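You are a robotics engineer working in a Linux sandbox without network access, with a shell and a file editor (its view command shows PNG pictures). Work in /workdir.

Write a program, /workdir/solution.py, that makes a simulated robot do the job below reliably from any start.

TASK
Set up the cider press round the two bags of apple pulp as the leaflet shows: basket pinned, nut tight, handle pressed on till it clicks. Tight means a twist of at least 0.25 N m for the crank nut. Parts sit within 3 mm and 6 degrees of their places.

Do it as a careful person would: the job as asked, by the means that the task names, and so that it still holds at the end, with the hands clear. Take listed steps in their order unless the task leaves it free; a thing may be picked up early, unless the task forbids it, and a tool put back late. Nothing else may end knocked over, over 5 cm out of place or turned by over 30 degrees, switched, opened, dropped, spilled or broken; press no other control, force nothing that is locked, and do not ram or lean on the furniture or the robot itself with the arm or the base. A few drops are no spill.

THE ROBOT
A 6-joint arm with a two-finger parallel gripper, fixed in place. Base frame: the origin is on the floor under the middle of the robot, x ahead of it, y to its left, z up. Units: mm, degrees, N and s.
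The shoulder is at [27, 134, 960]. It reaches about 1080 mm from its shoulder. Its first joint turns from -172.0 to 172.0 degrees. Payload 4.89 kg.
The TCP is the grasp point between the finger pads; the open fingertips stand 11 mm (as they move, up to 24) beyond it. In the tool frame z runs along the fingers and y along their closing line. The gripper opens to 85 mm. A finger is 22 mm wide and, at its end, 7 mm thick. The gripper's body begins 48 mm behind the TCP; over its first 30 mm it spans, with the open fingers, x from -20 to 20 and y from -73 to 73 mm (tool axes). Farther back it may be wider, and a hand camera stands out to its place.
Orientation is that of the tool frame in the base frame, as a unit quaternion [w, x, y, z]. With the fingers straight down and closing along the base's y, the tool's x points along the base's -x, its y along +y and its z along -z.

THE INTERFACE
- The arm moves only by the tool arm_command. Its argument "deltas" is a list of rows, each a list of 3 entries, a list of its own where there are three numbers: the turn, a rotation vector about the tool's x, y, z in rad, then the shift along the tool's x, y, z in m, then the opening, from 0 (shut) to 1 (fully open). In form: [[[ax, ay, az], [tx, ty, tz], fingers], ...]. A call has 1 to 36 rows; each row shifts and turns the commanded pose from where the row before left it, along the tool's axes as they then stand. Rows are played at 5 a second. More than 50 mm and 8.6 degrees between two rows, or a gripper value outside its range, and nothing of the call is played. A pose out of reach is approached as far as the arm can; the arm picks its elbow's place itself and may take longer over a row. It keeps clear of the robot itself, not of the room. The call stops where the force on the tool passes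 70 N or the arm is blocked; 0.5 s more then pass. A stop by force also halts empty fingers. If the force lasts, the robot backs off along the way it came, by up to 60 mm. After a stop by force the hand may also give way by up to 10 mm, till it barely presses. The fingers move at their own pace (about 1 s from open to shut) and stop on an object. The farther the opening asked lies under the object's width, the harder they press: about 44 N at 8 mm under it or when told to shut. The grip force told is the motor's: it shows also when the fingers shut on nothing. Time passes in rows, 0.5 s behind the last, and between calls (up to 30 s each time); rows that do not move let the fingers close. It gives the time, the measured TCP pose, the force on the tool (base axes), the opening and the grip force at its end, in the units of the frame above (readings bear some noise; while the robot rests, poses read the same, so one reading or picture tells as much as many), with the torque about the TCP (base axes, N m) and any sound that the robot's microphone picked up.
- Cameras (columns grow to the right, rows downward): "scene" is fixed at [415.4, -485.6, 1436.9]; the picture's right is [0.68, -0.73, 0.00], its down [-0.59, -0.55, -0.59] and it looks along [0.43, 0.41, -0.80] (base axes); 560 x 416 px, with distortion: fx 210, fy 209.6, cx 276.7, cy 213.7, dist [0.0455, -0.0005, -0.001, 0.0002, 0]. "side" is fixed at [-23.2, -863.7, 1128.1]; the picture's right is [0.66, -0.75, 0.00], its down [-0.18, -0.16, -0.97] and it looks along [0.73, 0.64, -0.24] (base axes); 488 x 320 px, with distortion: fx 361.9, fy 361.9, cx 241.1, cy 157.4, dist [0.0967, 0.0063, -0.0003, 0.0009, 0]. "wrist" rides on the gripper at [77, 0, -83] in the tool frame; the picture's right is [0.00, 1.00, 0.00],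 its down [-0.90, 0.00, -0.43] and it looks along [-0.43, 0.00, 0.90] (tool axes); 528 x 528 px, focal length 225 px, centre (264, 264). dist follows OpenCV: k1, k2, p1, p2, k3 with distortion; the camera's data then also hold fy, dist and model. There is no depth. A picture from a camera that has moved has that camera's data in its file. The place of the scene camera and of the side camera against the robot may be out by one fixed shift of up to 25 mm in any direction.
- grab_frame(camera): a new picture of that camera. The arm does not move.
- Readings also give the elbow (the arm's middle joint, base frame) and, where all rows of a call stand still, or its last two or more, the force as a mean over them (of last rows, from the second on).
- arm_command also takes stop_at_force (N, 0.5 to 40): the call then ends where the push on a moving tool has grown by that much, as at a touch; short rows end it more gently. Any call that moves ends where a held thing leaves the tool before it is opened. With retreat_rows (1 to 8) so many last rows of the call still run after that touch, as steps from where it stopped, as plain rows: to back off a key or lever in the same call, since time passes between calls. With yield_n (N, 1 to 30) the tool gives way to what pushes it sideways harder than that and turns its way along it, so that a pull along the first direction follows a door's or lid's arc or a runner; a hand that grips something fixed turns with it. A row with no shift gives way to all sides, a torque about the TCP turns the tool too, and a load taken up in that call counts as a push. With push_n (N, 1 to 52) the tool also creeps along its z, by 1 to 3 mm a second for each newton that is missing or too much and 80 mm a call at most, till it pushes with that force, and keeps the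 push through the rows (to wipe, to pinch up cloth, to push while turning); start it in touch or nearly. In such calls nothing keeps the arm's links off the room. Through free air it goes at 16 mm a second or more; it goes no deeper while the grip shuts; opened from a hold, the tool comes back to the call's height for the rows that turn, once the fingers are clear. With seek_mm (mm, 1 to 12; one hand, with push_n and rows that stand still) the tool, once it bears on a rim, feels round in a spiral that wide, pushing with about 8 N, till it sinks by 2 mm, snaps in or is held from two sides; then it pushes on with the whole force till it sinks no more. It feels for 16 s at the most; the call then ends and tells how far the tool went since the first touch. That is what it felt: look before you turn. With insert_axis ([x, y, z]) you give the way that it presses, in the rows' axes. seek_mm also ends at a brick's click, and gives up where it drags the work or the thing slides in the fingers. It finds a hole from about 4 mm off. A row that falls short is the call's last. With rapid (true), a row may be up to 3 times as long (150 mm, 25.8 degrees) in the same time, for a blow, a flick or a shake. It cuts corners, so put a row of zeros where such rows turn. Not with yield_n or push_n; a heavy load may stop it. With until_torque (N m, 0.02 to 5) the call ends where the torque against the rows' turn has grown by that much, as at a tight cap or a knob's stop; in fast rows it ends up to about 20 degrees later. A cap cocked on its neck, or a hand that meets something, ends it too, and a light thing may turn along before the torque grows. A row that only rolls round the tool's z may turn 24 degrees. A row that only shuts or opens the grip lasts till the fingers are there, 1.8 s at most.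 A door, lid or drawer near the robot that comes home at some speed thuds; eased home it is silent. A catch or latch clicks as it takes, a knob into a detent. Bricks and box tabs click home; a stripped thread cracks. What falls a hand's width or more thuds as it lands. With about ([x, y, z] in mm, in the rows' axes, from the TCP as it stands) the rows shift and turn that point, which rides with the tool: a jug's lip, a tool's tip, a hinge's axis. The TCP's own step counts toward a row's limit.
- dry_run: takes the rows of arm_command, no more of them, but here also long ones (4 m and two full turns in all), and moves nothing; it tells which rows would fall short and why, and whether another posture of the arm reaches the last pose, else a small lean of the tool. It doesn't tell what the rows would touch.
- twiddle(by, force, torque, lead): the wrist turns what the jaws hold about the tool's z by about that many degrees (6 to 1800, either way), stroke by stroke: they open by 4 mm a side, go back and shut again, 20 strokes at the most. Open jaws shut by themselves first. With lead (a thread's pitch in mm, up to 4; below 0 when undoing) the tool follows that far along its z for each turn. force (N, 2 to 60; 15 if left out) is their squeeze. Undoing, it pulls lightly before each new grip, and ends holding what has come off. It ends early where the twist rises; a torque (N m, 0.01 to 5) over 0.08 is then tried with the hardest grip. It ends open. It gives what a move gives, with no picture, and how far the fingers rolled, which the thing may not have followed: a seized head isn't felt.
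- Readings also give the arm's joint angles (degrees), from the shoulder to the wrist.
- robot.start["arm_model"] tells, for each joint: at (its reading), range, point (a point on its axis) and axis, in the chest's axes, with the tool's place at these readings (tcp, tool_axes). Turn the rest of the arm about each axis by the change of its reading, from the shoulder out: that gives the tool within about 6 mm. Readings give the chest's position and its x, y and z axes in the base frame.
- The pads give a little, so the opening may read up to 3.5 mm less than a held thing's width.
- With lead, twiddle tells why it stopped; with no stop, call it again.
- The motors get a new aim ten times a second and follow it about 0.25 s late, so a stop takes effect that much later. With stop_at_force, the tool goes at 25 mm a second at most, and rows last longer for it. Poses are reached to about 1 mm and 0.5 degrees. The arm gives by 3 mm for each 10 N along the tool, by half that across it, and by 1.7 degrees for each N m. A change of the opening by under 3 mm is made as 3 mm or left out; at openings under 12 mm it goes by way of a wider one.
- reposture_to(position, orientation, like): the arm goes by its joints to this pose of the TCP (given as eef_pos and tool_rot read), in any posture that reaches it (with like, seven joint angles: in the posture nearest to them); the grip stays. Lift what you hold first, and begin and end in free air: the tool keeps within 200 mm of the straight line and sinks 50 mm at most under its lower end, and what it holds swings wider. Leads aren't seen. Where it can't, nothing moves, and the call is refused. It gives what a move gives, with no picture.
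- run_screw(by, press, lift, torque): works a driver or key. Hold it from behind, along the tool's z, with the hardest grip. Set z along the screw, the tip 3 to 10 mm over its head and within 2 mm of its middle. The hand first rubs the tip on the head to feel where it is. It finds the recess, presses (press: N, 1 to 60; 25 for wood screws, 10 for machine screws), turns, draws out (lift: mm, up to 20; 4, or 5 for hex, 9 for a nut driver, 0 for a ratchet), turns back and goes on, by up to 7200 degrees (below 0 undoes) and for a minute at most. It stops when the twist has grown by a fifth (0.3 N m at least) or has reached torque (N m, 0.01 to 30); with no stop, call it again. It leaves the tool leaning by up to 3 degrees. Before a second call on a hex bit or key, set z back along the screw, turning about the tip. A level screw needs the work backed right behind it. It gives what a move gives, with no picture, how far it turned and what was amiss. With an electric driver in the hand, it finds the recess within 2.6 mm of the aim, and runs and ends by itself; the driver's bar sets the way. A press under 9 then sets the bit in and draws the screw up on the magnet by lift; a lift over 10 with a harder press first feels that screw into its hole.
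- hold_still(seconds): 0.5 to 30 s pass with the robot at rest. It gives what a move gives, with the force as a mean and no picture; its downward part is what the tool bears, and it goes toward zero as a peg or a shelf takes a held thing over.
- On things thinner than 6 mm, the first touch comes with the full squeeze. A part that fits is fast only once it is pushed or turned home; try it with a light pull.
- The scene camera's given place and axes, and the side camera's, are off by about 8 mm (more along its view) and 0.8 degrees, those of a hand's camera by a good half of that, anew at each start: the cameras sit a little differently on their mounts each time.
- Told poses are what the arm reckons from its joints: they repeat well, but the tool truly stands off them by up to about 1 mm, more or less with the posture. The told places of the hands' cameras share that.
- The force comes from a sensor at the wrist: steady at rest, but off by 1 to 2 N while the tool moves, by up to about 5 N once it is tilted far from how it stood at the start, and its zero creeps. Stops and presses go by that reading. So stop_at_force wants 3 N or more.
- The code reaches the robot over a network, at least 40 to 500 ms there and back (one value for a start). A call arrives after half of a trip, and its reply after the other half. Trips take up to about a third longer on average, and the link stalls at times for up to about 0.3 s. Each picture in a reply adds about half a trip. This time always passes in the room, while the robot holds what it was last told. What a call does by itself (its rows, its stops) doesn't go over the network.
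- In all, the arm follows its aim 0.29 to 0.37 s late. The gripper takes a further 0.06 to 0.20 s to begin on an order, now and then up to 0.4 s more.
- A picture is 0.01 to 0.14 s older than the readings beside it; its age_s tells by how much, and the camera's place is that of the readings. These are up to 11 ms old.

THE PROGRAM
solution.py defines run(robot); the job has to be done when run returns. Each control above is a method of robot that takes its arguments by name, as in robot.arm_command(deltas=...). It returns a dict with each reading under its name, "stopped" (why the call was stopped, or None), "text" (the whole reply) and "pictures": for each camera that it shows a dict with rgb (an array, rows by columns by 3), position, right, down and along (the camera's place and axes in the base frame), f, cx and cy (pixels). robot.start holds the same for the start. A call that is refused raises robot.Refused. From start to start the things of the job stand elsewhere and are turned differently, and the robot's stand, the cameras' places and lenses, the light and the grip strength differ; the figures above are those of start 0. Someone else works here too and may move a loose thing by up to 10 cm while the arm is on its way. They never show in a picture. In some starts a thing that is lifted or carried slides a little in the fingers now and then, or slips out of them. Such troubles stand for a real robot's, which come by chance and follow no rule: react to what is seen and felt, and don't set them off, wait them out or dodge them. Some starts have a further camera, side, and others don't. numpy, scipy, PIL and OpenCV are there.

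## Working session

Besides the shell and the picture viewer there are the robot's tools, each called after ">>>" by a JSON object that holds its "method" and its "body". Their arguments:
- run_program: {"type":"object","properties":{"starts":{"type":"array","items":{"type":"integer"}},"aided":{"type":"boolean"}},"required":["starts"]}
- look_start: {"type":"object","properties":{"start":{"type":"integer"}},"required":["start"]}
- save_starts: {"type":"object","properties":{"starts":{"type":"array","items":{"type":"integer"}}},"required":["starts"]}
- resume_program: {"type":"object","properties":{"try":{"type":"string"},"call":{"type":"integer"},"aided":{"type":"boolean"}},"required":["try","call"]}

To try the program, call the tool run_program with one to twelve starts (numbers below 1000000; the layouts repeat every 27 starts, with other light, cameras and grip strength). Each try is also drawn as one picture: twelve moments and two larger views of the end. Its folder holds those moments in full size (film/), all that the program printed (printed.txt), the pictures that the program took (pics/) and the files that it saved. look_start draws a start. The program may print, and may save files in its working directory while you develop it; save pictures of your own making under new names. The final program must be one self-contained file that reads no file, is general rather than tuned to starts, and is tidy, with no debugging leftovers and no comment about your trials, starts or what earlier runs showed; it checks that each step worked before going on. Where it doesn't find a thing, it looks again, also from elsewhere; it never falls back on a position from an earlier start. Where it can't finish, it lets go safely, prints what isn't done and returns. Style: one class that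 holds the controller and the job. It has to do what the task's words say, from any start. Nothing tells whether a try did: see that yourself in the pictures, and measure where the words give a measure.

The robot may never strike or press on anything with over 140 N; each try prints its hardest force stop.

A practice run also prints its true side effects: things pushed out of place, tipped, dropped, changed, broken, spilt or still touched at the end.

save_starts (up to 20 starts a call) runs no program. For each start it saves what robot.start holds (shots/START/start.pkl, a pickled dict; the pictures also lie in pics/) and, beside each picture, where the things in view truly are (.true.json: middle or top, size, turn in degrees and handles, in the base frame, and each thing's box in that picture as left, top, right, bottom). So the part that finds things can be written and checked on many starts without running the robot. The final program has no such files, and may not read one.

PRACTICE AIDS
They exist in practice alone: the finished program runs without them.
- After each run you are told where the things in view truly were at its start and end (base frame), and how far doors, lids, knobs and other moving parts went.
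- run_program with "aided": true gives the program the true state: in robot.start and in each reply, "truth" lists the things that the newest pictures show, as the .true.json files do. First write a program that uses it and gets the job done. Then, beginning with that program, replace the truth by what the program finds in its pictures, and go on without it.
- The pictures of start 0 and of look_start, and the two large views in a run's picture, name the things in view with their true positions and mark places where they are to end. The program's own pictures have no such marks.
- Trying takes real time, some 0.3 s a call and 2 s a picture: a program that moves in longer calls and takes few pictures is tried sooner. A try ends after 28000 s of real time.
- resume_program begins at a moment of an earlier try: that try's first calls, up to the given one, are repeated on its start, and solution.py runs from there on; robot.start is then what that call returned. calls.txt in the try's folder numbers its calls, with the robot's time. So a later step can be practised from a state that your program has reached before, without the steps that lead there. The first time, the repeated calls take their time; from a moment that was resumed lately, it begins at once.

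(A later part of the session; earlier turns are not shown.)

>>> {"method": "run_program", "body": {"starts": [165,166,167,168,169,170,171,172]}}

```text
start 165: the program ran to its end; ended at 874 s after 443 calls; force stops 0; side effects: none; picture: runs/037_start165/film.png
truly, at the start (base frame, mm): press pan middle [749.0, -182.0, 820.0], turned -96.0 degrees; drain grid middle [849.0, -376.0, 746.0], turned -173.0 degrees; apple pulp bag middle [689.0, 1.0, 761.0], turned -90.0 degrees; apple pulp bag middle [742.0, -680.0, 761.0], turned 106.0 degrees; black basket half middle [852.0, 207.0, 770.0], turned 102.0 degrees; red basket half middle [528.0, -63.0, 770.0], turned 116.0 degrees; basket pin middle [817.0, 30.0, 743.0], turned 17.0 degrees; basket pin middle [691.0, 138.0, 743.0], turned 149.0 degrees; pressing board middle [520.0, -350.0, 750.0], turned 78.0 degrees; pressing board middle [692.0, -342.0, 750.0], turned 178.0 degrees; press block middle [601.0, -477.0, 747.0], turned 126.0 degrees; press block middle [896.0, -558.0, 747.0], turned 168.0 degrees; thrust plate middle [567.0, 270.0, 745.0], turned -163.0 degrees; crank nut middle [762.0, -489.0, 750.0], turned 178.0 degrees; crank handle middle [552.0, -253.0, 746.0], turned 27.0 degrees
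truly, at the end (base frame, mm): press pan middle [749.0, -182.0, 820.0], turned -96.0 degrees; drain grid middle [762.0, -183.0, 782.0], turned -103.0 degrees; apple pulp bag middle [789.0, -187.0, 805.0], turned -96.0 degrees; apple pulp bag middle [731.0, -180.0, 805.0], turned 82.0 degrees; black basket half middle [792.0, -186.0, 806.0], turned -96.0 degrees; red basket half middle [730.0, -180.0, 806.0], turned 84.0 degrees; basket pin middle [752.0, -264.0, 823.0], turned 166.0 degrees; basket pin middle [770.0, -101.0, 823.0], turned 12.0 degrees; pressing board middle [731.0, -180.0, 846.0], turned 84.0 degrees; pressing board middle [791.0, -186.0, 846.0], turned -96.0 degrees; press block middle [763.0, -155.0, 857.0], turned 84.0 degrees; press block middle [757.0, -211.0, 857.0], turned -96.0 degrees; thrust plate middle [761.0, -183.0, 879.0], turned 160.0 degrees; crank nut middle [758.0, -189.0, 904.0], turned -124.0 degrees; crank handle middle [735.0, -222.0, 927.0], turned -93.0 degrees
The crank nut is tightened to 0.44 N m.
The press is set up: basket pinned, nut tight, handle clicked on.

start 166: the program ran to its end; ended at 1037 s after 490 calls; force stops 0; side effects: none; picture: runs/037_start166/film.png
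truly, at the start (base frame, mm): press pan middle [513.0, 582.0, 820.0], turned -46.0 degrees; drain grid middle [693.0, 517.0, 746.0], turned -48.0 degrees; apple pulp bag middle [375.0, 704.0, 761.0], turned -44.0 degrees; apple pulp bag middle [806.0, 260.0, 761.0], turned -28.0 degrees; black basket half middle [430.0, 796.0, 770.0], turned -41.0 degrees; red basket half middle [288.0, 648.0, 770.0], turned 133.0 degrees; basket pin middle [301.0, 843.0, 743.0], turned 154.0 degrees; basket pin middle [256.0, 794.0, 743.0], turned -32.0 degrees; pressing board middle [658.0, 248.0, 750.0], turned -35.0 degrees; pressing board middle [617.0, 408.0, 750.0], turned 126.0 degrees; press block middle [413.0, 441.0, 747.0], turned -83.0 degrees; press block middle [541.0, 351.0, 747.0], turned -147.0 degrees; thrust plate middle [156.0, 854.0, 745.0], turned -35.0 degrees; crank nut middle [891.0, 547.0, 750.0], turned 77.0 degrees; crank handle middle [640.0, 675.0, 746.0], turned -139.0 degrees
truly, at the end (base frame, mm): press pan middle [513.0, 582.0, 820.0], turned -46.0 degrees; drain grid middle [523.0, 591.0, 782.0], turned -17.0 degrees; apple pulp bag middle [542.0, 611.0, 805.0], turned -46.0 degrees; apple pulp bag middle [500.0, 569.0, 805.0], turned 135.0 degrees; black basket half middle [545.0, 611.0, 806.0], turned -46.0 degrees; red basket half middle [501.0, 569.0, 806.0], turned 134.0 degrees; basket pin middle [580.0, 530.0, 823.0], turned -143.0 degrees; basket pin middle [466.0, 649.0, 823.0], turned 63.0 degrees; pressing board middle [544.0, 611.0, 846.0], turned -46.0 degrees; pressing board middle [500.0, 569.0, 846.0], turned 134.0 degrees; press block middle [502.0, 611.0, 857.0], turned -46.0 degrees; press block middle [542.0, 570.0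, 857.0], turned -46.0 degrees; thrust plate middle [522.0, 591.0, 879.0], turned -70.0 degrees; crank nut middle [521.0, 597.0, 904.0], turned 99.0 degrees; crank handle middle [515.0, 637.0, 927.0], turned -134.0 degrees
Looking again for: bag.
The crank nut is tightened to 0.43 N m.
The press is set up: basket pinned, nut tight, handle clicked on.

start 167: the program ran to its end; ended at 920 s after 464 calls; force stops 0; side effects: none; picture: runs/037_start167/film.png
truly, at the start (base frame, mm): press pan middle [532.0, -657.0, 820.0], turned -141.0 degrees; drain grid middle [377.0, -855.0, 746.0], turned -85.0 degrees; apple pulp bag middle [606.0, -452.0, 761.0], turned -159.0 degrees; apple pulp bag middle [138.0, -913.0, 761.0], turned 134.0 degrees; black basket half middle [753.0, -527.0, 770.0], turned 44.0 degrees; red basket half middle [490.0, -391.0, 770.0], turned -133.0 degrees; basket pin middle [724.0, -289.0, 743.0], turned 142.0 degrees; basket pin middle [757.0, -192.0, 743.0], turned 76.0 degrees; pressing board middle [257.0, -633.0, 750.0], turned 166.0 degrees; pressing board middle [322.0, -721.0, 750.0], turned 45.0 degrees; press block middle [201.0, -765.0, 747.0], turned -161.0 degrees; press block middle [114.0, -782.0, 747.0], turned 32.0 degrees; thrust plate middle [770.0, -357.0, 745.0], turned 145.0 degrees; crank nut middle [250.0, -953.0, 750.0], turned -139.0 degrees; crank handle middle [352.0, -567.0, 746.0], turned 88.0 degrees
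truly, at the end (base frame, mm): press pan middle [532.0, -657.0, 820.0], turned -141.0 degrees; drain grid middle [540.0, -668.0, 782.0], turned -42.0 degrees; apple pulp bag middle [559.0, -689.0, 805.0], turned -141.0 degrees; apple pulp bag middle [522.0, -645.0, 805.0], turned 38.0 degrees; black basket half middle [560.0, -690.0, 806.0], turned -141.0 degrees; red basket half middle [521.0, -642.0, 806.0], turned 39.0 degrees; basket pin middle [605.0, -614.0, 823.0], turned -51.0 degrees; basket pin middle [477.0, -719.0, 823.0], turned 104.0 degrees; pressing board middle [558.0, -690.0, 846.0], turned -141.0 degrees; pressing board middle [521.0, -643.0, 846.0], turned 39.0 degrees; press block middle [562.0, -648.0, 857.0], turned -141.0 degrees; press block middle [518.0, -685.0, 857.0], turned 38.0 degrees; thrust plate middle [540.0, -666.0, 879.0], turned 108.0 degrees; crank nut middle [547.0, -666.0, 904.0], turned 7.0 degrees; crank handle middle [587.0, -661.0, 927.0], turned 109.0 degrees
Looking again for: pin.
The crank nut is tightened to 0.43 N m.
The press is set up: basket pinned, nut tight, handle clicked on.

start 168: the program ran to its end; ended at 780 s after 432 calls; force stops 0; side effects: none; picture: runs/037_start168/film.png
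truly, at the start (base frame, mm): press pan middle [451.0, -592.0, 820.0], turned -135.0 degrees; drain grid middle [415.0, -814.0, 746.0], turned -137.0 degrees; apple pulp bag middle [524.0, -441.0, 761.0], turned -62.0 degrees; apple pulp bag middle [168.0, -791.0, 761.0], turned 23.0 degrees; black basket half middle [695.0, -502.0, 770.0], turned -147.0 degrees; red basket half middle [413.0, -358.0, 770.0], turned 33.0 degrees; basket pin middle [580.0, -323.0, 743.0], turned 92.0 degrees; basket pin middle [543.0, -163.0, 743.0], turned -96.0 degrees; pressing board middle [201.0, -607.0, 750.0], turned -165.0 degrees; pressing board middle [331.0, -715.0, 750.0], turned 32.0 degrees; press block middle [70.0, -735.0, 747.0], turned -74.0 degrees; press block middle [215.0, -907.0, 747.0], turned -114.0 degrees; thrust plate middle [743.0, -313.0, 745.0], turned -143.0 degrees; crank nut middle [296.0, -840.0, 750.0], turned 131.0 degrees; crank handle middle [281.0, -427.0, 746.0], turned -109.0 degrees
truly, at the end (base frame, mm): press pan middle [451.0, -592.0, 820.0], turned -135.0 degrees; drain grid middle [460.0, -601.0, 782.0], turned -63.0 degrees; apple pulp bag middle [480.0, -621.0, 805.0], turned -135.0 degrees; apple pulp bag middle [440.0, -580.0, 805.0], turned 45.0 degrees; black basket half middle [482.0, -622.0, 806.0], turned -135.0 degrees; red basket half middle [438.0, -579.0, 806.0], turned 45.0 degrees; basket pin middle [518.0, -542.0, 823.0], turned -44.0 degrees; basket pin middle [402.0, -658.0, 823.0], turned 144.0 degrees; pressing board middle [481.0, -622.0, 846.0], turned -135.0 degrees; pressing board middle [438.0, -580.0, 846.0], turned 45.0 degrees; press block middle [479.0, -582.0, 857.0], turned 45.0 degrees; press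 block middle [439.0, -619.0, 857.0], turned -135.0 degrees; thrust plate middle [460.0, -602.0, 879.0], turned -173.0 degrees; crank nut middle [455.0, -605.0, 904.0], turned -141.0 degrees; crank handle middle [423.0, -630.0, 927.0], turned -132.0 degrees
The crank nut is tightened to 0.48 N m.
The press is set up: basket pinned, nut tight, handle clicked on.

start 169: the program ran to its end; ended at 959 s after 470 calls; force stops 0; side effects: none; picture: runs/037_start169/film.png
truly, at the start (base frame, mm): press pan middle [728.0, 530.0, 820.0], turned 41.0 degrees; drain grid middle [895.0, 414.0, 746.0], turned -42.0 degrees; apple pulp bag middle [290.0, 714.0, 761.0], turned 37.0 degrees; apple pulp bag middle [974.0, 81.0, 761.0], turned -151.0 degrees; black basket half middle [597.0, 732.0, 770.0], turned 104.0 degrees; red basket half middle [468.0, 529.0, 770.0], turned 147.0 degrees; basket pin middle [326.0, 545.0, 743.0], turned 68.0 degrees; basket pin middle [529.0, 372.0, 743.0], turned 56.0 degrees; pressing board middle [647.0, 370.0, 750.0], turned -57.0 degrees; pressing board middle [775.0, 296.0, 750.0], turned 133.0 degrees; press block middle [823.0, 188.0, 747.0], turned -48.0 degrees; press block middle [990.0, 221.0, 747.0], turned 34.0 degrees; thrust plate middle [425.0, 804.0, 745.0], turned -128.0 degrees; crank nut middle [998.0, 317.0, 750.0], turned 131.0 degrees; crank handle middle [555.0, 328.0, 746.0], turned -135.0 degrees
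truly, at the end (base frame, mm): press pan middle [728.0, 530.0, 820.0], turned 41.0 degrees; drain grid middle [719.0, 539.0, 782.0], turned -106.0 degrees; apple pulp bag middle [699.0, 561.0, 805.0], turned 41.0 degrees; apple pulp bag middle [739.0, 516.0, 805.0], turned -140.0 degrees; black basket half middle [699.0, 563.0, 806.0], turned 41.0 degrees; red basket half middle [740.0, 516.0, 806.0], turned -139.0 degrees; basket pin middle [657.0, 486.0, 823.0], turned 130.0 degrees; basket pin middle [782.0, 593.0, 823.0], turned 122.0 degrees; pressing board middle [740.0, 516.0, 846.0], turned -139.0 degrees; pressing board middle [699.0, 562.0, 846.0], turned 41.0 degrees; press block middle [699.0, 520.0, 857.0], turned -140.0 degrees; press block middle [740.0, 558.0, 857.0], turned 41.0 degrees; thrust plate middle [719.0, 540.0, 879.0], turned -164.0 degrees; crank nut middle [717.0, 533.0, 904.0], turned -107.0 degrees; crank handle middle [705.0, 495.0, 927.0], turned -143.0 degrees
The crank nut is tightened to 0.51 N m.
The press is set up: basket pinned, nut tight, handle clicked on.

start 170: the program ran to its end; ended at 903 s after 446 calls; force stops 0; side effects: none; picture: runs/037_start170/film.png
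truly, at the start (base frame, mm): press pan middle [784.0, -202.0, 820.0], turned -90.0 degrees; drain grid middle [783.0, -397.0, 746.0], turned -111.0 degrees; apple pulp bag middle [775.0, 23.0, 761.0], turned -87.0 degrees; apple pulp bag middle [627.0, -561.0, 761.0], turned 60.0 degrees; black basket half middle [893.0, 7.0, 770.0], turned -88.0 degrees; red basket half middle [622.0, 30.0, 770.0], turned 134.0 degrees; basket pin middle [606.0, 240.0, 743.0], turned 79.0 degrees; basket pin middle [815.0, 131.0, 743.0], turned -175.0 degrees; pressing board middle [579.0, -152.0, 750.0], turned 51.0 degrees; pressing board middle [896.0, -545.0, 750.0], turned 26.0 degrees; press block middle [970.0, -265.0, 747.0], turned -28.0 degrees; press block middle [768.0, -573.0, 747.0], turned -76.0 degrees; thrust plate middle [890.0, 163.0, 745.0], turned -176.0 degrees; crank nut middle [613.0, -310.0, 750.0], turned 77.0 degrees; crank handle middle [655.0, -429.0, 746.0], turned -101.0 degrees
truly, at the end (base frame, mm): press pan middle [784.0, -202.0, 820.0], turned -90.0 degrees; drain grid middle [798.0, -201.0, 782.0], turned -81.0 degrees; apple pulp bag middle [826.0, -202.0, 805.0], turned -90.0 degrees; apple pulp bag middle [769.0, -202.0, 805.0], turned 90.0 degrees; black basket half middle [828.0, -200.0, 806.0], turned -89.0 degrees; red basket half middle [767.0, -201.0, 806.0], turned 91.0 degrees; basket pin middle [797.0, -118.0, 823.0], turned -1.0 degrees; basket pin middle [799.0, -282.0, 823.0], turned 165.0 degrees; pressing board middle [828.0, -201.0, 846.0], turned -90.0 degrees; pressing board middle [767.0, -202.0, 846.0], turned 90.0 degrees; press block middle [797.0, -229.0, 857.0], turned -90.0 degrees; press block middle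 [796.0, -174.0, 857.0], turned -90.0 degrees; thrust plate middle [798.0, -201.0, 879.0], turned 154.0 degrees; crank nut middle [792.0, -206.0, 904.0], turned -140.0 degrees; crank handle middle [761.0, -232.0, 927.0], turned -95.0 degrees
Looking again for: block.
The crank nut is tightened to 0.46 N m.
The press is set up: basket pinned, nut tight, handle clicked on.

start 171: the program ran to its end; ended at 811 s after 445 calls; force stops 0; side effects: none; picture: runs/037_start171/film.png
truly, at the start (base frame, mm): press pan middle [687.0, -50.0, 820.0], turned -90.0 degrees; drain grid middle [763.0, -276.0, 746.0], turned 103.0 degrees; apple pulp bag middle [624.0, 417.0, 761.0], turned 17.0 degrees; apple pulp bag middle [525.0, -433.0, 761.0], turned 68.0 degrees; black basket half middle [790.0, 200.0, 770.0], turned -180.0 degrees; red basket half middle [519.0, 191.0, 770.0], turned 150.0 degrees; basket pin middle [852.0, -18.0, 743.0], turned -64.0 degrees; basket pin middle [510.0, 353.0, 743.0], turned 46.0 degrees; pressing board middle [478.0, -221.0, 750.0], turned 103.0 degrees; pressing board middle [641.0, -221.0, 750.0], turned 86.0 degrees; press block middle [528.0, -46.0, 747.0], turned -178.0 degrees; press block middle [606.0, -328.0, 747.0], turned 104.0 degrees; thrust plate middle [680.0, 295.0, 745.0], turned -90.0 degrees; crank nut middle [716.0, -476.0, 750.0], turned -45.0 degrees; crank handle middle [544.0, 69.0, 746.0], turned -63.0 degrees
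truly, at the end (base frame, mm): press pan middle [687.0, -50.0, 820.0], turned -90.0 degrees; drain grid middle [701.0, -50.0, 782.0], turned 149.0 degrees; apple pulp bag middle [729.0, -50.0, 805.0], turned -90.0 degrees; apple pulp bag middle [670.0, -50.0, 805.0], turned 91.0 degrees; black basket half middle [730.0, -50.0, 806.0], turned -90.0 degrees; red basket half middle [669.0, -50.0, 806.0], turned 90.0 degrees; basket pin middle [699.0, -133.0, 823.0], turned 168.0 degrees; basket pin middle [700.0, 31.0, 823.0], turned -3.0 degrees; pressing board middle [730.0, -50.0, 846.0], turned -90.0 degrees; pressing board middle [669.0, -50.0, 846.0], turned 90.0 degrees; press block middle [700.0, -78.0, 857.0], turned -90.0 degrees; press block middle [700.0, -22.0, 857.0], turned 90.0 degrees; thrust plate middle [700.0, -50.0, 879.0], turned -121.0 degrees; crank nut middle [701.0, -43.0, 904.0], turned 85.0 degrees; crank handle middle [704.0, -3.0, 927.0], turned -49.0 degrees
The crank nut is tightened to 0.47 N m.
The press is set up: basket pinned, nut tight, handle clicked on.

start 172: the program ran to its end; ended at 985 s after 532 calls; force stops 0; side effects: none; picture: runs/037_start172/film.png
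truly, at the start (base frame, mm): press pan middle [415.0, -556.0, 820.0], turned -135.0 degrees; drain grid middle [349.0, -743.0, 746.0], turned -131.0 degrees; apple pulp bag middle [562.0, -415.0, 761.0], turned -129.0 degrees; apple pulp bag middle [52.0, -778.0, 761.0], turned -178.0 degrees; black basket half middle [678.0, -504.0, 770.0], turned 41.0 degrees; red basket half middle [421.0, -335.0, 770.0], turned 137.0 degrees; basket pin middle [629.0, -341.0, 743.0], turned 153.0 degrees; basket pin middle [587.0, -306.0, 743.0], turned 122.0 degrees; pressing board middle [160.0, -555.0, 750.0], turned -19.0 degrees; pressing board middle [260.0, -656.0, 750.0], turned 50.0 degrees; press block middle [79.0, -659.0, 747.0], turned -154.0 degrees; press block middle [402.0, -956.0, 747.0], turned -55.0 degrees; thrust plate middle [771.0, -265.0, 745.0], turned -82.0 degrees; crank nut middle [151.0, -905.0, 750.0], turned -38.0 degrees; crank handle middle [304.0, -848.0, 746.0], turned 163.0 degrees
truly, at the end (base frame, mm): press pan middle [415.0, -557.0, 820.0], turned -135.0 degrees; drain grid middle [424.0, -565.0, 782.0], turned -87.0 degrees; apple pulp bag middle [445.0, -586.0, 805.0], turned -135.0 degrees; apple pulp bag middle [404.0, -545.0, 805.0], turned 46.0 degrees; black basket half middle [446.0, -587.0, 806.0], turned -134.0 degrees; red basket half middle [403.0, -543.0, 806.0], turned 45.0 degrees; basket pin middle [367.0, -624.0, 823.0], turned 159.0 degrees; basket pin middle [482.0, -507.0, 823.0], turned -30.0 degrees; pressing board middle [403.0, -545.0, 846.0], turned 45.0 degrees; pressing board middle [445.0, -587.0, 846.0], turned -135.0 degrees; press block middle [443.0, -546.0, 857.0], turned -135.0 degrees; press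 block middle [404.0, -585.0, 857.0], turned 45.0 degrees; thrust plate middle [424.0, -566.0, 879.0], turned -126.0 degrees; crank nut middle [430.0, -563.0, 904.0], turned 25.0 degrees; crank handle middle [467.0, -545.0, 927.0], turned 113.0 degrees
The crank nut is tightened to 0.47 N m.
Looking again for: handle.
The press is set up: basket pinned, nut tight, handle clicked on.
```

```bash
cd /workdir && cat > tmp/in037.txt <<'E'
165|749 -182 820 -96|762 -183 782 -103|789 -187 805 -96|731 -180 805 82|792 -186 806 -96|730 -180 806 84|752 -264 823 166|770 -101 823 12|731 -180 846 84|791 -186 846 -96|763 -155 857 84|757 -211 857 -96|761 -183 879 160|758 -189 904 -124|735 -222 927 -93
166|513 582 820 -46|523 591 782 -17|542 611 805 -46|500 569 805 135|545 611 806 -46|501 569 806 134|580 530 823 -143|466 649 823 63|544 611 846 -46|500 569 846 134|502 611 857 -46|542 570 857 -46|522 591 879 -70|521 597 904 99|515 637 927 -134
167|532 -657 820 -141|540 -668 782 -42|559 -689 805 -141|522 -645 805 38|560 -690 806 -141|521 -642 806 39|605 -614 823 -51|477 -719 823 104|558 -690 846 -141|521 -643 846 39|562 -648 857 -141|518 -685 857 38|540 -666 879 108|547 -666 904 7|587 -661 927 109
168|451 -592 820 -135|460 -601 782 -63|480 -621 805 -135|440 -580 805 45|482 -622 806 -135|438 -579 806 45|518 -542 823 -44|402 -658 823 144|481 -622 846 -135|438 -580 846 45|479 -582 857 45|439 -619 857 -135|460 -602 879 -173|455 -605 904 -141|423 -630 927 -132
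169|728 530 820 41|719 539 782 -106|699 561 805 41|739 516 805 -140|699 563 806 41|740 516 806 -139|657 486 823 130|782 593 823 122|740 516 846 -139|699 562 846 41|699 520 857 -140|740 558 857 41|719 540 879 -164|717 533 904 -107|705 495 927 -143
170|784 -202 820 -90|798 -201 782 -81|826 -202 805 -90|769 -202 805 90|828 -200 806 -89|767 -201 806 91|797 -118 823 -1|799 -282 823 165|828 -201 846 -90|767 -202 846 90|797 -229 857 -90|796 -174 857 -90|798 -201 879 154|792 -206 904 -140|761 -232 927 -95
171|687 -50 820 -90|701 -50 782 149|729 -50 805 -90|670 -50 805 91|730 -50 806 -90|669 -50 806 90|699 -133 823 168|700 31 823 -3|730 -50 846 -90|669 -50 846 90|700 -78 857 -90|700 -22 857 90|700 -50 879 -121|701 -43 904 85|704 -3 927 -49
172|415 -557 820 -135|424 -565 782 -87|445 -586 805 -135|404 -545 805 46|446 -587 806 -134|403 -543 806 45|367 -624 823 159|482 -507 823 -30|403 -545 846 45|445 -587 846 -135|443 -546 857 -135|404 -585 857 45|424 -566 879 -126|430 -563 904 25|467 -545 927 113
E
python3 dev/judge.py < tmp/in037.txt; grep -q '^165|' dev/ends.txt || cat tmp/in037.txt >> dev/ends.txt; cmp solution.py tmp/final_035.py && echo same
```

```text
165 worst bag 1.9, block 1.8, block 1.7 | angle 2 OK
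166 worst bag 2.0, pin 1.9, black 1.4 | angle 1 OK
167 worst pin 1.6, block 1.3, red 1.1 | angle 1 OK
168 worst block 2.2, handle 1.3, pin 1.2 | angle 0 OK
169 worst bag 1.6, bag 1.6, block 1.4 | angle 1 OK
170 worst pin 3.1, black 2.0, pin 1.8 | angle 1 CHECK
171 worst pin 1.2, grid 1.2, pin 1.1 | angle 1 OK
172 worst red 1.5, pin 1.1, grid 1.1 | angle 1 OK
same
```

>>> {"method": "run_program", "body": {"starts": [173,174,175,176,177,179,180]}}

```text
start 173: the program ran to its end; ended at 985 s after 491 calls; force stops 0; side effects: none; picture: runs/038_start173/film.png
truly, at the start (base frame, mm): press pan middle [446.0, -562.0, 820.0], turned -138.0 degrees; drain grid middle [347.0, -754.0, 746.0], turned 144.0 degrees; apple pulp bag middle [617.0, -330.0, 761.0], turned -137.0 degrees; apple pulp bag middle [182.0, -717.0, 761.0], turned 135.0 degrees; black basket half middle [666.0, -444.0, 770.0], turned -119.0 degrees; red basket half middle [493.0, -277.0, 770.0], turned 27.0 degrees; basket pin middle [349.0, -395.0, 743.0], turned -154.0 degrees; basket pin middle [638.0, -126.0, 743.0], turned -32.0 degrees; pressing board middle [291.0, -474.0, 750.0], turned -133.0 degrees; pressing board middle [99.0, -596.0, 750.0], turned -26.0 degrees; press block middle [108.0, -754.0, 747.0], turned 22.0 degrees; press block middle [163.0, -863.0, 747.0], turned 110.0 degrees; thrust plate middle [799.0, -308.0, 745.0], turned 24.0 degrees; crank nut middle [293.0, -945.0, 750.0], turned -89.0 degrees; crank handle middle [201.0, -565.0, 746.0], turned 145.0 degrees
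truly, at the end (base frame, mm): press pan middle [446.0, -562.0, 820.0], turned -138.0 degrees; drain grid middle [455.0, -572.0, 782.0], turned -144.0 degrees; apple pulp bag middle [473.0, -593.0, 805.0], turned -139.0 degrees; apple pulp bag middle [435.0, -549.0, 805.0], turned 43.0 degrees; black basket half middle [475.0, -595.0, 806.0], turned -138.0 degrees; red basket half middle [433.0, -548.0, 806.0], turned 42.0 degrees; basket pin middle [515.0, -516.0, 823.0], turned -73.0 degrees; basket pin middle [393.0, -626.0, 823.0], turned 139.0 degrees; pressing board middle [474.0, -593.0, 846.0], turned -138.0 degrees; pressing board middle [434.0, -548.0, 846.0], turned 42.0 degrees; press block middle [475.0, -552.0, 857.0], turned 42.0 degrees; press block middle [433.0, -590.0, 857.0], turned -138.0 degrees; thrust plate middle [455.0, -571.0, 879.0], turned -8.0 degrees; crank nut middle [461.0, -571.0, 904.0], turned 4.0 degrees; crank handle middle [501.0, -569.0, 927.0], turned 118.0 degrees
The red half has slipped out of the fingers.
Looking again for: red half.
The plate has slipped out of the fingers.
Looking again for: plate.
The crank nut is tightened to 0.47 N m.
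The press is set up: basket pinned, nut tight, handle clicked on.

start 174: the program ran to its end; ended at 983 s after 491 calls; force stops 0; side effects: none; picture: runs/038_start174/film.png
truly, at the start (base frame, mm): press pan middle [789.0, 157.0, 820.0], turned -89.0 degrees; drain grid middle [905.0, -49.0, 746.0], turned -88.0 degrees; apple pulp bag middle [812.0, 298.0, 761.0], turned -178.0 degrees; apple pulp bag middle [887.0, -287.0, 761.0], turned -114.0 degrees; black basket half middle [924.0, 444.0, 770.0], turned 88.0 degrees; red basket half middle [664.0, 367.0, 770.0], turned 96.0 degrees; basket pin middle [636.0, 545.0, 743.0], turned -95.0 degrees; basket pin middle [729.0, 585.0, 743.0], turned -177.0 degrees; pressing board middle [593.0, 49.0, 750.0], turned 163.0 degrees; pressing board middle [791.0, -61.0, 750.0], turned 98.0 degrees; press block middle [612.0, 161.0, 747.0], turned -63.0 degrees; press block middle [716.0, -197.0, 747.0], turned 104.0 degrees; thrust plate middle [780.0, 495.0, 745.0], turned -90.0 degrees; crank nut middle [1010.0, -140.0, 750.0], turned 89.0 degrees; crank handle middle [603.0, -212.0, 746.0], turned -99.0 degrees
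truly, at the end (base frame, mm): press pan middle [789.0, 157.0, 820.0], turned -89.0 degrees; drain grid middle [803.0, 157.0, 782.0], turned -37.0 degrees; apple pulp bag middle [772.0, 157.0, 805.0], turned 91.0 degrees; apple pulp bag middle [830.0, 158.0, 805.0], turned -89.0 degrees; black basket half middle [833.0, 158.0, 806.0], turned -89.0 degrees; red basket half middle [771.0, 157.0, 806.0], turned 91.0 degrees; basket pin middle [801.0, 240.0, 823.0], turned 15.0 degrees; basket pin middle [803.0, 75.0, 823.0], turned 176.0 degrees; pressing board middle [832.0, 158.0, 846.0], turned -89.0 degrees; pressing board middle [772.0, 157.0, 846.0], turned 91.0 degrees; press block middle [801.0, 186.0, 857.0], turned -89.0 degrees; press block middle [802.0, 129.0, 857.0], turned 91.0 degrees; thrust plate middle [802.0, 157.0, 879.0], turned -118.0 degrees; crank nut middle [802.0, 164.0, 904.0], turned 95.0 degrees; crank handle middle [798.0, 204.0, 927.0], turned -71.0 degrees
Looking again for: bag.
The black half has slipped out of the fingers.
Looking again for: black half.
The nut has slipped out of the fingers.
Looking again for: nut.
The crank nut is tightened to 0.43 N m.
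The press is set up: basket pinned, nut tight, handle clicked on.

start 175: the program ran to its end; ended at 962 s after 465 calls; force stops 0; side effects: none; picture: runs/038_start175/film.png
truly, at the start (base frame, mm): press pan middle [648.0, 494.0, 820.0], turned -44.0 degrees; drain grid middle [821.0, 406.0, 746.0], turned -51.0 degrees; apple pulp bag middle [311.0, 525.0, 761.0], turned -50.0 degrees; apple pulp bag middle [848.0, 141.0, 761.0], turned 92.0 degrees; black basket half middle [523.0, 696.0, 770.0], turned 89.0 degrees; red basket half middle [402.0, 582.0, 770.0], turned 144.0 degrees; basket pin middle [401.0, 429.0, 743.0], turned 177.0 degrees; basket pin middle [588.0, 803.0, 743.0], turned 27.0 degrees; pressing board middle [519.0, 353.0, 750.0], turned -63.0 degrees; pressing board middle [750.0, 294.0, 750.0], turned 139.0 degrees; press block middle [608.0, 257.0, 747.0], turned -20.0 degrees; press block middle [973.0, 399.0, 747.0], turned 36.0 degrees; thrust plate middle [385.0, 842.0, 745.0], turned 133.0 degrees; crank nut middle [928.0, 316.0, 750.0], turned 26.0 degrees; crank handle middle [659.0, 205.0, 746.0], turned 68.0 degrees
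truly, at the end (base frame, mm): press pan middle [648.0, 494.0, 820.0], turned -44.0 degrees; drain grid middle [658.0, 502.0, 782.0], turned -19.0 degrees; apple pulp bag middle [637.0, 481.0, 805.0], turned 136.0 degrees; apple pulp bag middle [678.0, 523.0, 805.0], turned -44.0 degrees; black basket half middle [678.0, 525.0, 806.0], turned -44.0 degrees; red basket half middle [636.0, 481.0, 806.0], turned 136.0 degrees; basket pin middle [598.0, 560.0, 823.0], turned 61.0 degrees; basket pin middle [716.0, 446.0, 823.0], turned -142.0 degrees; pressing board middle [677.0, 524.0, 846.0], turned -44.0 degrees; pressing board middle [635.0, 482.0, 846.0], turned 136.0 degrees; press block middle [637.0, 523.0, 857.0], turned -44.0 degrees; press block middle [677.0, 483.0, 857.0], turned 136.0 degrees; thrust plate middle [657.0, 504.0, 879.0], turned 105.0 degrees; crank nut middle [653.0, 508.0, 904.0], turned 134.0 degrees; crank handle middle [624.0, 537.0, 927.0], turned -42.0 degrees
Looking again for: red half.
The crank nut is tightened to 0.46 N m.
The press is set up: basket pinned, nut tight, handle clicked on.

start 176: the program ran to its end; ended at 912 s after 464 calls; force stops 0; side effects: none; picture: runs/038_start176/film.png
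truly, at the start (base frame, mm): press pan middle [775.0, -239.0, 820.0], turned 76.0 degrees; drain grid middle [827.0, -501.0, 746.0], turned 80.0 degrees; apple pulp bag middle [656.0, -28.0, 761.0], turned -69.0 degrees; apple pulp bag middle [590.0, -671.0, 761.0], turned -10.0 degrees; black basket half middle [940.0, 76.0, 770.0], turned -104.0 degrees; red basket half middle [561.0, -227.0, 770.0], turned -75.0 degrees; basket pin middle [780.0, 10.0, 743.0], turned -67.0 degrees; basket pin middle [582.0, 216.0, 743.0], turned 165.0 degrees; pressing board middle [590.0, -472.0, 750.0], turned -84.0 degrees; pressing board middle [700.0, -535.0, 750.0], turned 107.0 degrees; press block middle [527.0, -481.0, 747.0], turned 3.0 degrees; press block middle [853.0, -647.0, 747.0], turned 92.0 degrees; thrust plate middle [662.0, 235.0, 745.0], turned -170.0 degrees; crank nut middle [724.0, -687.0, 750.0], turned 101.0 degrees; crank handle middle [805.0, -66.0, 746.0], turned 0.0 degrees
truly, at the end (base frame, mm): press pan middle [775.0, -239.0, 820.0], turned 76.0 degrees; drain grid middle [762.0, -235.0, 782.0], turned 95.0 degrees; apple pulp bag middle [735.0, -229.0, 805.0], turned 76.0 degrees; apple pulp bag middle [791.0, -243.0, 805.0], turned -102.0 degrees; black basket half middle [733.0, -228.0, 806.0], turned 76.0 degrees; red basket half middle [792.0, -244.0, 806.0], turned -105.0 degrees; basket pin middle [742.0, -315.0, 823.0], turned 157.0 degrees; basket pin middle [784.0, -157.0, 823.0], turned -14.0 degrees; pressing board middle [791.0, -243.0, 846.0], turned -104.0 degrees; pressing board middle [733.0, -229.0, 846.0], turned 76.0 degrees; press block middle [755.0, -263.0, 857.0], turned 76.0 degrees; press block middle [767.0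, -209.0, 857.0], turned 76.0 degrees; thrust plate middle [762.0, -236.0, 879.0], turned 157.0 degrees; crank nut middle [757.0, -239.0, 904.0], turned -151.0 degrees; crank handle middle [721.0, -258.0, 927.0], turned -104.0 degrees
The plate has slipped out of the fingers.
Looking again for: plate.
The nut has slipped out of the fingers.
Looking again for: nut.
The crank nut is tightened to 0.47 N m.
The press is set up: basket pinned, nut tight, handle clicked on.

start 177: the program ran to its end; ended at 1163 s after 537 calls; force stops 0; side effects: none; picture: runs/038_start177/film.png
truly, at the start (base frame, mm): press pan middle [471.0, -611.0, 820.0], turned -138.0 degrees; drain grid middle [373.0, -772.0, 746.0], turned -135.0 degrees; apple pulp bag middle [618.0, -407.0, 761.0], turned -129.0 degrees; apple pulp bag middle [145.0, -692.0, 761.0], turned 37.0 degrees; black basket half middle [733.0, -517.0, 770.0], turned -146.0 degrees; red basket half middle [519.0, -360.0, 770.0], turned 45.0 degrees; basket pin middle [424.0, -355.0, 743.0], turned 103.0 degrees; basket pin middle [537.0, -489.0, 743.0], turned 43.0 degrees; pressing board middle [358.0, -442.0, 750.0], turned 39.0 degrees; pressing board middle [243.0, -714.0, 750.0], turned -138.0 degrees; press block middle [433.0, -852.0, 747.0], turned -33.0 degrees; press block middle [159.0, -841.0, 747.0], turned -80.0 degrees; thrust plate middle [759.0, -262.0, 745.0], turned 104.0 degrees; crank nut middle [273.0, -958.0, 750.0], turned -125.0 degrees; crank handle middle [282.0, -553.0, 746.0], turned -67.0 degrees
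truly, at the end (base frame, mm): press pan middle [471.0, -611.0, 820.0], turned -138.0 degrees; drain grid middle [480.0, -621.0, 782.0], turned -93.0 degrees; apple pulp bag middle [499.0, -643.0, 805.0], turned -138.0 degrees; apple pulp bag middle [460.0, -599.0, 805.0], turned 43.0 degrees; black basket half middle [500.0, -643.0, 806.0], turned -138.0 degrees; red basket half middle [459.0, -597.0, 806.0], turned 42.0 degrees; basket pin middle [540.0, -565.0, 823.0], turned -33.0 degrees; basket pin middle [419.0, -675.0, 823.0], turned 140.0 degrees; pressing board middle [459.0, -598.0, 846.0], turned 42.0 degrees; pressing board middle [500.0, -642.0, 846.0], turned -138.0 degrees; press block middle [458.0, -639.0, 857.0], turned 42.0 degrees; press block middle [501.0, -602.0, 857.0], turned 42.0 degrees; thrust plate middle [481.0, -621.0, 879.0], turned 72.0 degrees; crank nut middle [487.0, -620.0, 904.0], turned 7.0 degrees; crank handle middle [527.0, -615.0, 927.0], turned -144.0 degrees
Looking again for: board.
The board has slid in the fingers and is put back.
The crank nut is tightened to 0.50 N m.
The press is set up: basket pinned, nut tight, handle clicked on.

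start 179: the program ran to its end; ended at 842 s after 470 calls; force stops 0; side effects: none; picture: runs/038_start179/film.png
truly, at the start (base frame, mm): press pan middle [822.0, -45.0, 820.0], turned -90.0 degrees; drain grid middle [950.0, -254.0, 746.0], turned -81.0 degrees; apple pulp bag middle [827.0, 234.0, 761.0], turned -88.0 degrees; apple pulp bag middle [759.0, -484.0, 761.0], turned 89.0 degrees; black basket half middle [926.0, 179.0, 770.0], turned -96.0 degrees; red basket half middle [732.0, 176.0, 770.0], turned 90.0 degrees; basket pin middle [643.0, 122.0, 743.0], turned 117.0 degrees; basket pin middle [639.0, 204.0, 743.0], turned 157.0 degrees; pressing board middle [644.0, -45.0, 750.0], turned -113.0 degrees; pressing board middle [807.0, -276.0, 750.0], turned 80.0 degrees; press block middle [709.0, -229.0, 747.0], turned -131.0 degrees; press block middle [685.0, -321.0, 747.0], turned -98.0 degrees; thrust plate middle [735.0, 411.0, 745.0], turned 14.0 degrees; crank nut middle [985.0, -403.0, 750.0], turned -160.0 degrees; crank handle middle [620.0, -197.0, 746.0], turned -105.0 degrees
truly, at the end (base frame, mm): press pan middle [822.0, -45.0, 820.0], turned -90.0 degrees; drain grid middle [834.0, -45.0, 782.0], turned -65.0 degrees; apple pulp bag middle [863.0, -44.0, 805.0], turned -90.0 degrees; apple pulp bag middle [805.0, -44.0, 805.0], turned 90.0 degrees; black basket half middle [865.0, -44.0, 806.0], turned -89.0 degrees; red basket half middle [804.0, -45.0, 806.0], turned 91.0 degrees; basket pin middle [833.0, 38.0, 823.0], turned -5.0 degrees; basket pin middle [835.0, -126.0, 823.0], turned 161.0 degrees; pressing board middle [863.0, -45.0, 846.0], turned -90.0 degrees; pressing board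 middle [804.0, -45.0, 846.0], turned 91.0 degrees; press block middle [834.0, -17.0, 857.0], turned -90.0 degrees; press block middle [834.0, -73.0, 857.0], turned -90.0 degrees; thrust plate middle [834.0, -45.0, 879.0], turned -29.0 degrees; crank nut middle [831.0, -50.0, 904.0], turned -120.0 degrees; crank handle middle [811.0, -85.0, 927.0], turned 165.0 degrees
The nut has slipped out of the fingers.
Looking again for: nut.
The crank nut is tightened to 0.43 N m.
The press is set up: basket pinned, nut tight, handle clicked on.

start 180: the program ran to its end; ended at 837 s after 447 calls; force stops 0; side effects: none; picture: runs/038_start180/film.png
truly, at the start (base frame, mm): press pan middle [580.0, 498.0, 820.0], turned -48.0 degrees; drain grid middle [785.0, 450.0, 746.0], turned -45.0 degrees; apple pulp bag middle [463.0, 667.0, 761.0], turned -27.0 degrees; apple pulp bag middle [810.0, 303.0, 761.0], turned 67.0 degrees; black basket half middle [535.0, 790.0, 770.0], turned 150.0 degrees; red basket half middle [325.0, 572.0, 770.0], turned 52.0 degrees; basket pin middle [285.0, 645.0, 743.0], turned 158.0 degrees; basket pin middle [123.0, 723.0, 743.0], turned 17.0 degrees; pressing board middle [637.0, 278.0, 750.0], turned -36.0 degrees; pressing board middle [685.0, 357.0, 750.0], turned 135.0 degrees; press block middle [756.0, 194.0, 747.0], turned 30.0 degrees; press block middle [923.0, 187.0, 747.0], turned 45.0 degrees; thrust plate middle [377.0, 876.0, 745.0], turned 24.0 degrees; crank nut middle [928.0, 472.0, 750.0], turned 138.0 degrees; crank handle middle [397.0, 381.0, 746.0], turned -5.0 degrees
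truly, at the end (base frame, mm): press pan middle [580.0, 498.0, 820.0], turned -48.0 degrees; drain grid middle [589.0, 507.0, 782.0], turned 14.0 degrees; apple pulp bag middle [567.0, 487.0, 805.0], turned 131.0 degrees; apple pulp bag middle [611.0, 527.0, 805.0], turned -49.0 degrees; black basket half middle [613.0, 527.0, 806.0], turned -48.0 degrees; red basket half middle [567.0, 486.0, 806.0], turned 132.0 degrees; basket pin middle [644.0, 445.0, 823.0], turned -157.0 degrees; basket pin middle [535.0, 568.0, 823.0], turned 34.0 degrees; pressing board middle [612.0, 527.0, 846.0], turned -48.0 degrees; pressing board middle [568.0, 487.0, 846.0], turned 132.0 degrees; press block middle [609.0, 487.0, 857.0], turned 132.0 degrees; press block middle [571.0, 528.0, 857.0], turned 132.0 degrees; thrust plate middle [589.0, 507.0, 879.0], turned -18.0 degrees; crank nut middle [587.0, 513.0, 904.0], turned 116.0 degrees; crank handle middle [569.0, 549.0, 927.0], turned -31.0 degrees
The crank nut is tightened to 0.47 N m.
The press is set up: basket pinned, nut tight, handle clicked on.
```

```bash
cd /workdir && cat > tmp/in038.txt <<'E'
173|446 -562 820 -138|455 -572 782 -144|473 -593 805 -139|435 -549 805 43|475 -595 806 -138|433 -548 806 42|515 -516 823 -73|393 -626 823 139|474 -593 846 -138|434 -548 846 42|475 -552 857 42|433 -590 857 -138|455 -571 879 -8|461 -571 904 4|501 -569 927 118
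174|789 157 820 -89|803 157 782 -37|772 157 805 91|830 158 805 -89|833 158 806 -89|771 157 806 91|801 240 823 15|803 75 823 176|832 158 846 -89|772 157 846 91|801 186 857 -89|802 129 857 91|802 157 879 -118|802 164 904 95|798 204 927 -71
175|648 494 820 -44|658 502 782 -19|637 481 805 136|678 523 805 -44|678 525 806 -44|636 481 806 136|598 560 823 61|716 446 823 -142|677 524 846 -44|635 482 846 136|637 523 857 -44|677 483 857 136|657 504 879 105|653 508 904 134|624 537 927 -42
176|775 -239 820 76|762 -235 782 95|735 -229 805 76|791 -243 805 -102|733 -228 806 76|792 -244 806 -105|742 -315 823 157|784 -157 823 -14|791 -243 846 -104|733 -229 846 76|755 -263 857 76|767 -209 857 76|762 -236 879 157|757 -239 904 -151|721 -258 927 -104
177|471 -611 820 -138|480 -621 782 -93|499 -643 805 -138|460 -599 805 43|500 -643 806 -138|459 -597 806 42|540 -565 823 -33|419 -675 823 140|459 -598 846 42|500 -642 846 -138|458 -639 857 42|501 -602 857 42|481 -621 879 72|487 -620 904 7|527 -615 927 -144
179|822 -45 820 -90|834 -45 782 -65|863 -44 805 -90|805 -44 805 90|865 -44 806 -89|804 -45 806 91|833 38 823 -5|835 -126 823 161|863 -45 846 -90|804 -45 846 91|834 -17 857 -90|834 -73 857 -90|834 -45 879 -29|831 -50 904 -120|811 -85 927 165
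180|580 498 820 -48|589 507 782 14|567 487 805 131|611 527 805 -49|613 527 806 -48|567 486 806 132|644 445 823 -157|535 568 823 34|612 527 846 -48|568 487 846 132|609 487 857 132|571 528 857 132|589 507 879 -18|587 513 904 116|569 549 927 -31
E
python3 dev/judge.py < tmp/in038.txt; grep -q '^173|' dev/ends.txt || cat tmp/in038.txt >> dev/ends.txt
echo; python3 dev/judge.py < dev/ends.txt | sort -k4 -n -r | head -10; wc -l dev/ends.txt; ls runs/037_start170 runs/037_start170/* | head -40; python3 - <<'P'
import glob,json
for f in sorted(glob.glob('/workdir/runs/037_start170/**/*.json',recursive=True))[-3:]: print(f)
P
```

```text
173 worst handle 1.7, board 1.3, red 1.1 | angle 1 OK
174 worst grid 1.2, handle 1.1, bag 1.0 | angle 0 OK
175 worst grid 1.6, bag 1.5, bag 1.3 | angle 0 OK
176 worst block 2.4, pin 1.8, handle 1.2 | angle 2 OK
177 worst plate 1.5, nut 1.1, board 0.9 | angle 1 OK
179 worst pin 2.0, board 1.8, handle 1.6 | angle 1 OK
180 worst block 1.5, board 0.9, bag 0.9 | angle 1 OK

170 worst pin 3.1, black 2.0, pin 1.8 | angle 1 CHECK
137 worst bag 2.8, pin 1.9, board 1.8 | angle 1 OK
102 worst pin 2.6, pin 2.3, red 1.8 | angle 2 OK
176 worst block 2.4, pin 1.8, handle 1.2 | angle 2 OK
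149 worst block 2.4, block 1.8, board 1.2 | angle 1 OK
128 worst bag 2.4, pin 1.2, handle 1.0 | angle 2 OK
122 worst block 2.4, pin 1.5, grid 1.2 | angle 1 OK
168 worst block 2.2, handle 1.3, pin 1.2 | angle 0 OK
148 worst handle 2.2, bag 1.5, board 1.4 | angle 1 OK
129 worst pin 2.2, handle 1.4, red 1.2 | angle 1 OK
74 dev/ends.txt
runs/037_start170/calls.txt
runs/037_start170/film.png
runs/037_start170/printed.txt
runs/037_start170/solution.py

runs/037_start170:
calls.txt
film
film.png
pics
printed.txt
solution.py

runs/037_start170/film:
00_0s.png
01_26s.png
02_98s.png
03_138s.png
04_184s.png
05_231s.png
06_304s.png
07_376s.png
08_464s.png
09_576s.png
10_750s.png
11_903s.png

runs/037_start170/pics:
000_scene.json
000_scene.png
000_side.json
000_side.png
000_wrist.json
000_wrist.png
002_wrist.json
002_wrist.png
005_wrist.json
005_wrist.png
007_wrist.json
007_wrist.png
/workdir/runs/037_start170/pics/487_wrist.json
/workdir/runs/037_start170/pics/489_wrist.json
/workdir/runs/037_start170/pics/492_wrist.json
```

View /workdir/runs/037_start170/film.png

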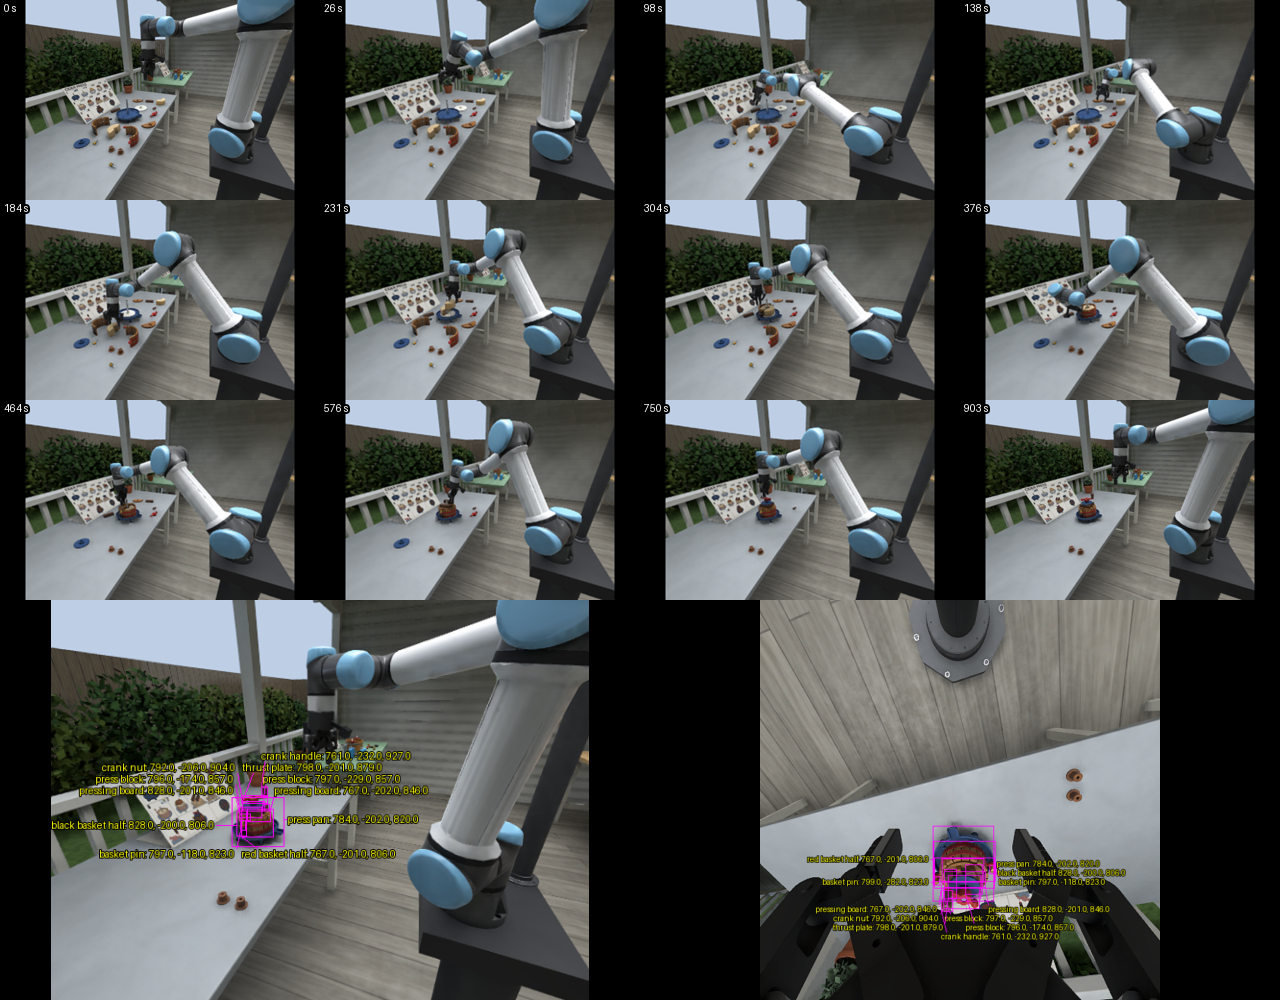

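```bash
cd /workdir && f=$(ls shots/*/pics/*scene.true.json | head -1); head -c 700 $f; echo; tail -4 runs/037_start170/calls.txt | cut -c1-200; python3 - <<'P'
import numpy as np
# joint estimate of the spindle from the pan, nut and handle; spread from the rounding of the reported values
rng=np.random.default_rng(0); n=2000000; u=lambda: rng.uniform(-.5,.5,n)
th=np.radians(-90+u()); o=np.c_[784+u()-12.8*np.sin(th), -202+u()+12.8*np.cos(th)]
for name,p,s in (("pin a",(799,-282),1),("pin b",(797,-118),-1)):
    want=o+s*82.2*np.c_[np.cos(th),np.sin(th)]
    d=np.linalg.norm(np.c_[p[0]+u(),p[1]+u()]-want,axis=1)
    print(name,np.percentile(d,[5,50,95]).round(1),"share under 3 mm %.2f"%(d<3).mean())
P
```

```text
{"time_s": 0.0, "things": [{"name": "press pan", "centre": [787.0, -200.0, 820.0], "size": [187.0, 214.0, 171.0], "yaw": -90.0, "tilt": 0, "foot_top_z": [735.0, 906.0], "box": [268, 193, 319, 242]}, {"name": "drain grid", "centre": [859.0, -389.0, 746.0], "size": [117.0, 117.0, 22.0], "yaw": -81.0, "tilt": 0, "foot_top_z": [735.0, 757.0], "box": [327, 228, 360, 257]}, {"name": "apple pulp bag", "centre": [789.0, -32.0, 761.0], "size": [113.0, 54.0, 52.0], "yaw": -83.0, "tilt": 0, "foot_top_z": [735.0, 787.0], "box": [246, 188, 270, 211]}, {"name": "apple pulp bag", "centre": [630.0, -417.0, 761.0], "size": [113.0, 54.0, 52.0], "yaw": 109.0, "tilt": 0, "foot_top_z": [735.0, 787.0], "box": [29
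443 893.8 s grab_frame
444 897.7 s arm_command
445 902.5 s arm_command
446 902.7 s grab_frame
pin a [2.3 3.1 4. ] share under 3 mm 0.39
pin b [1.2 1.9 2.6] share under 3 mm 1.00
```

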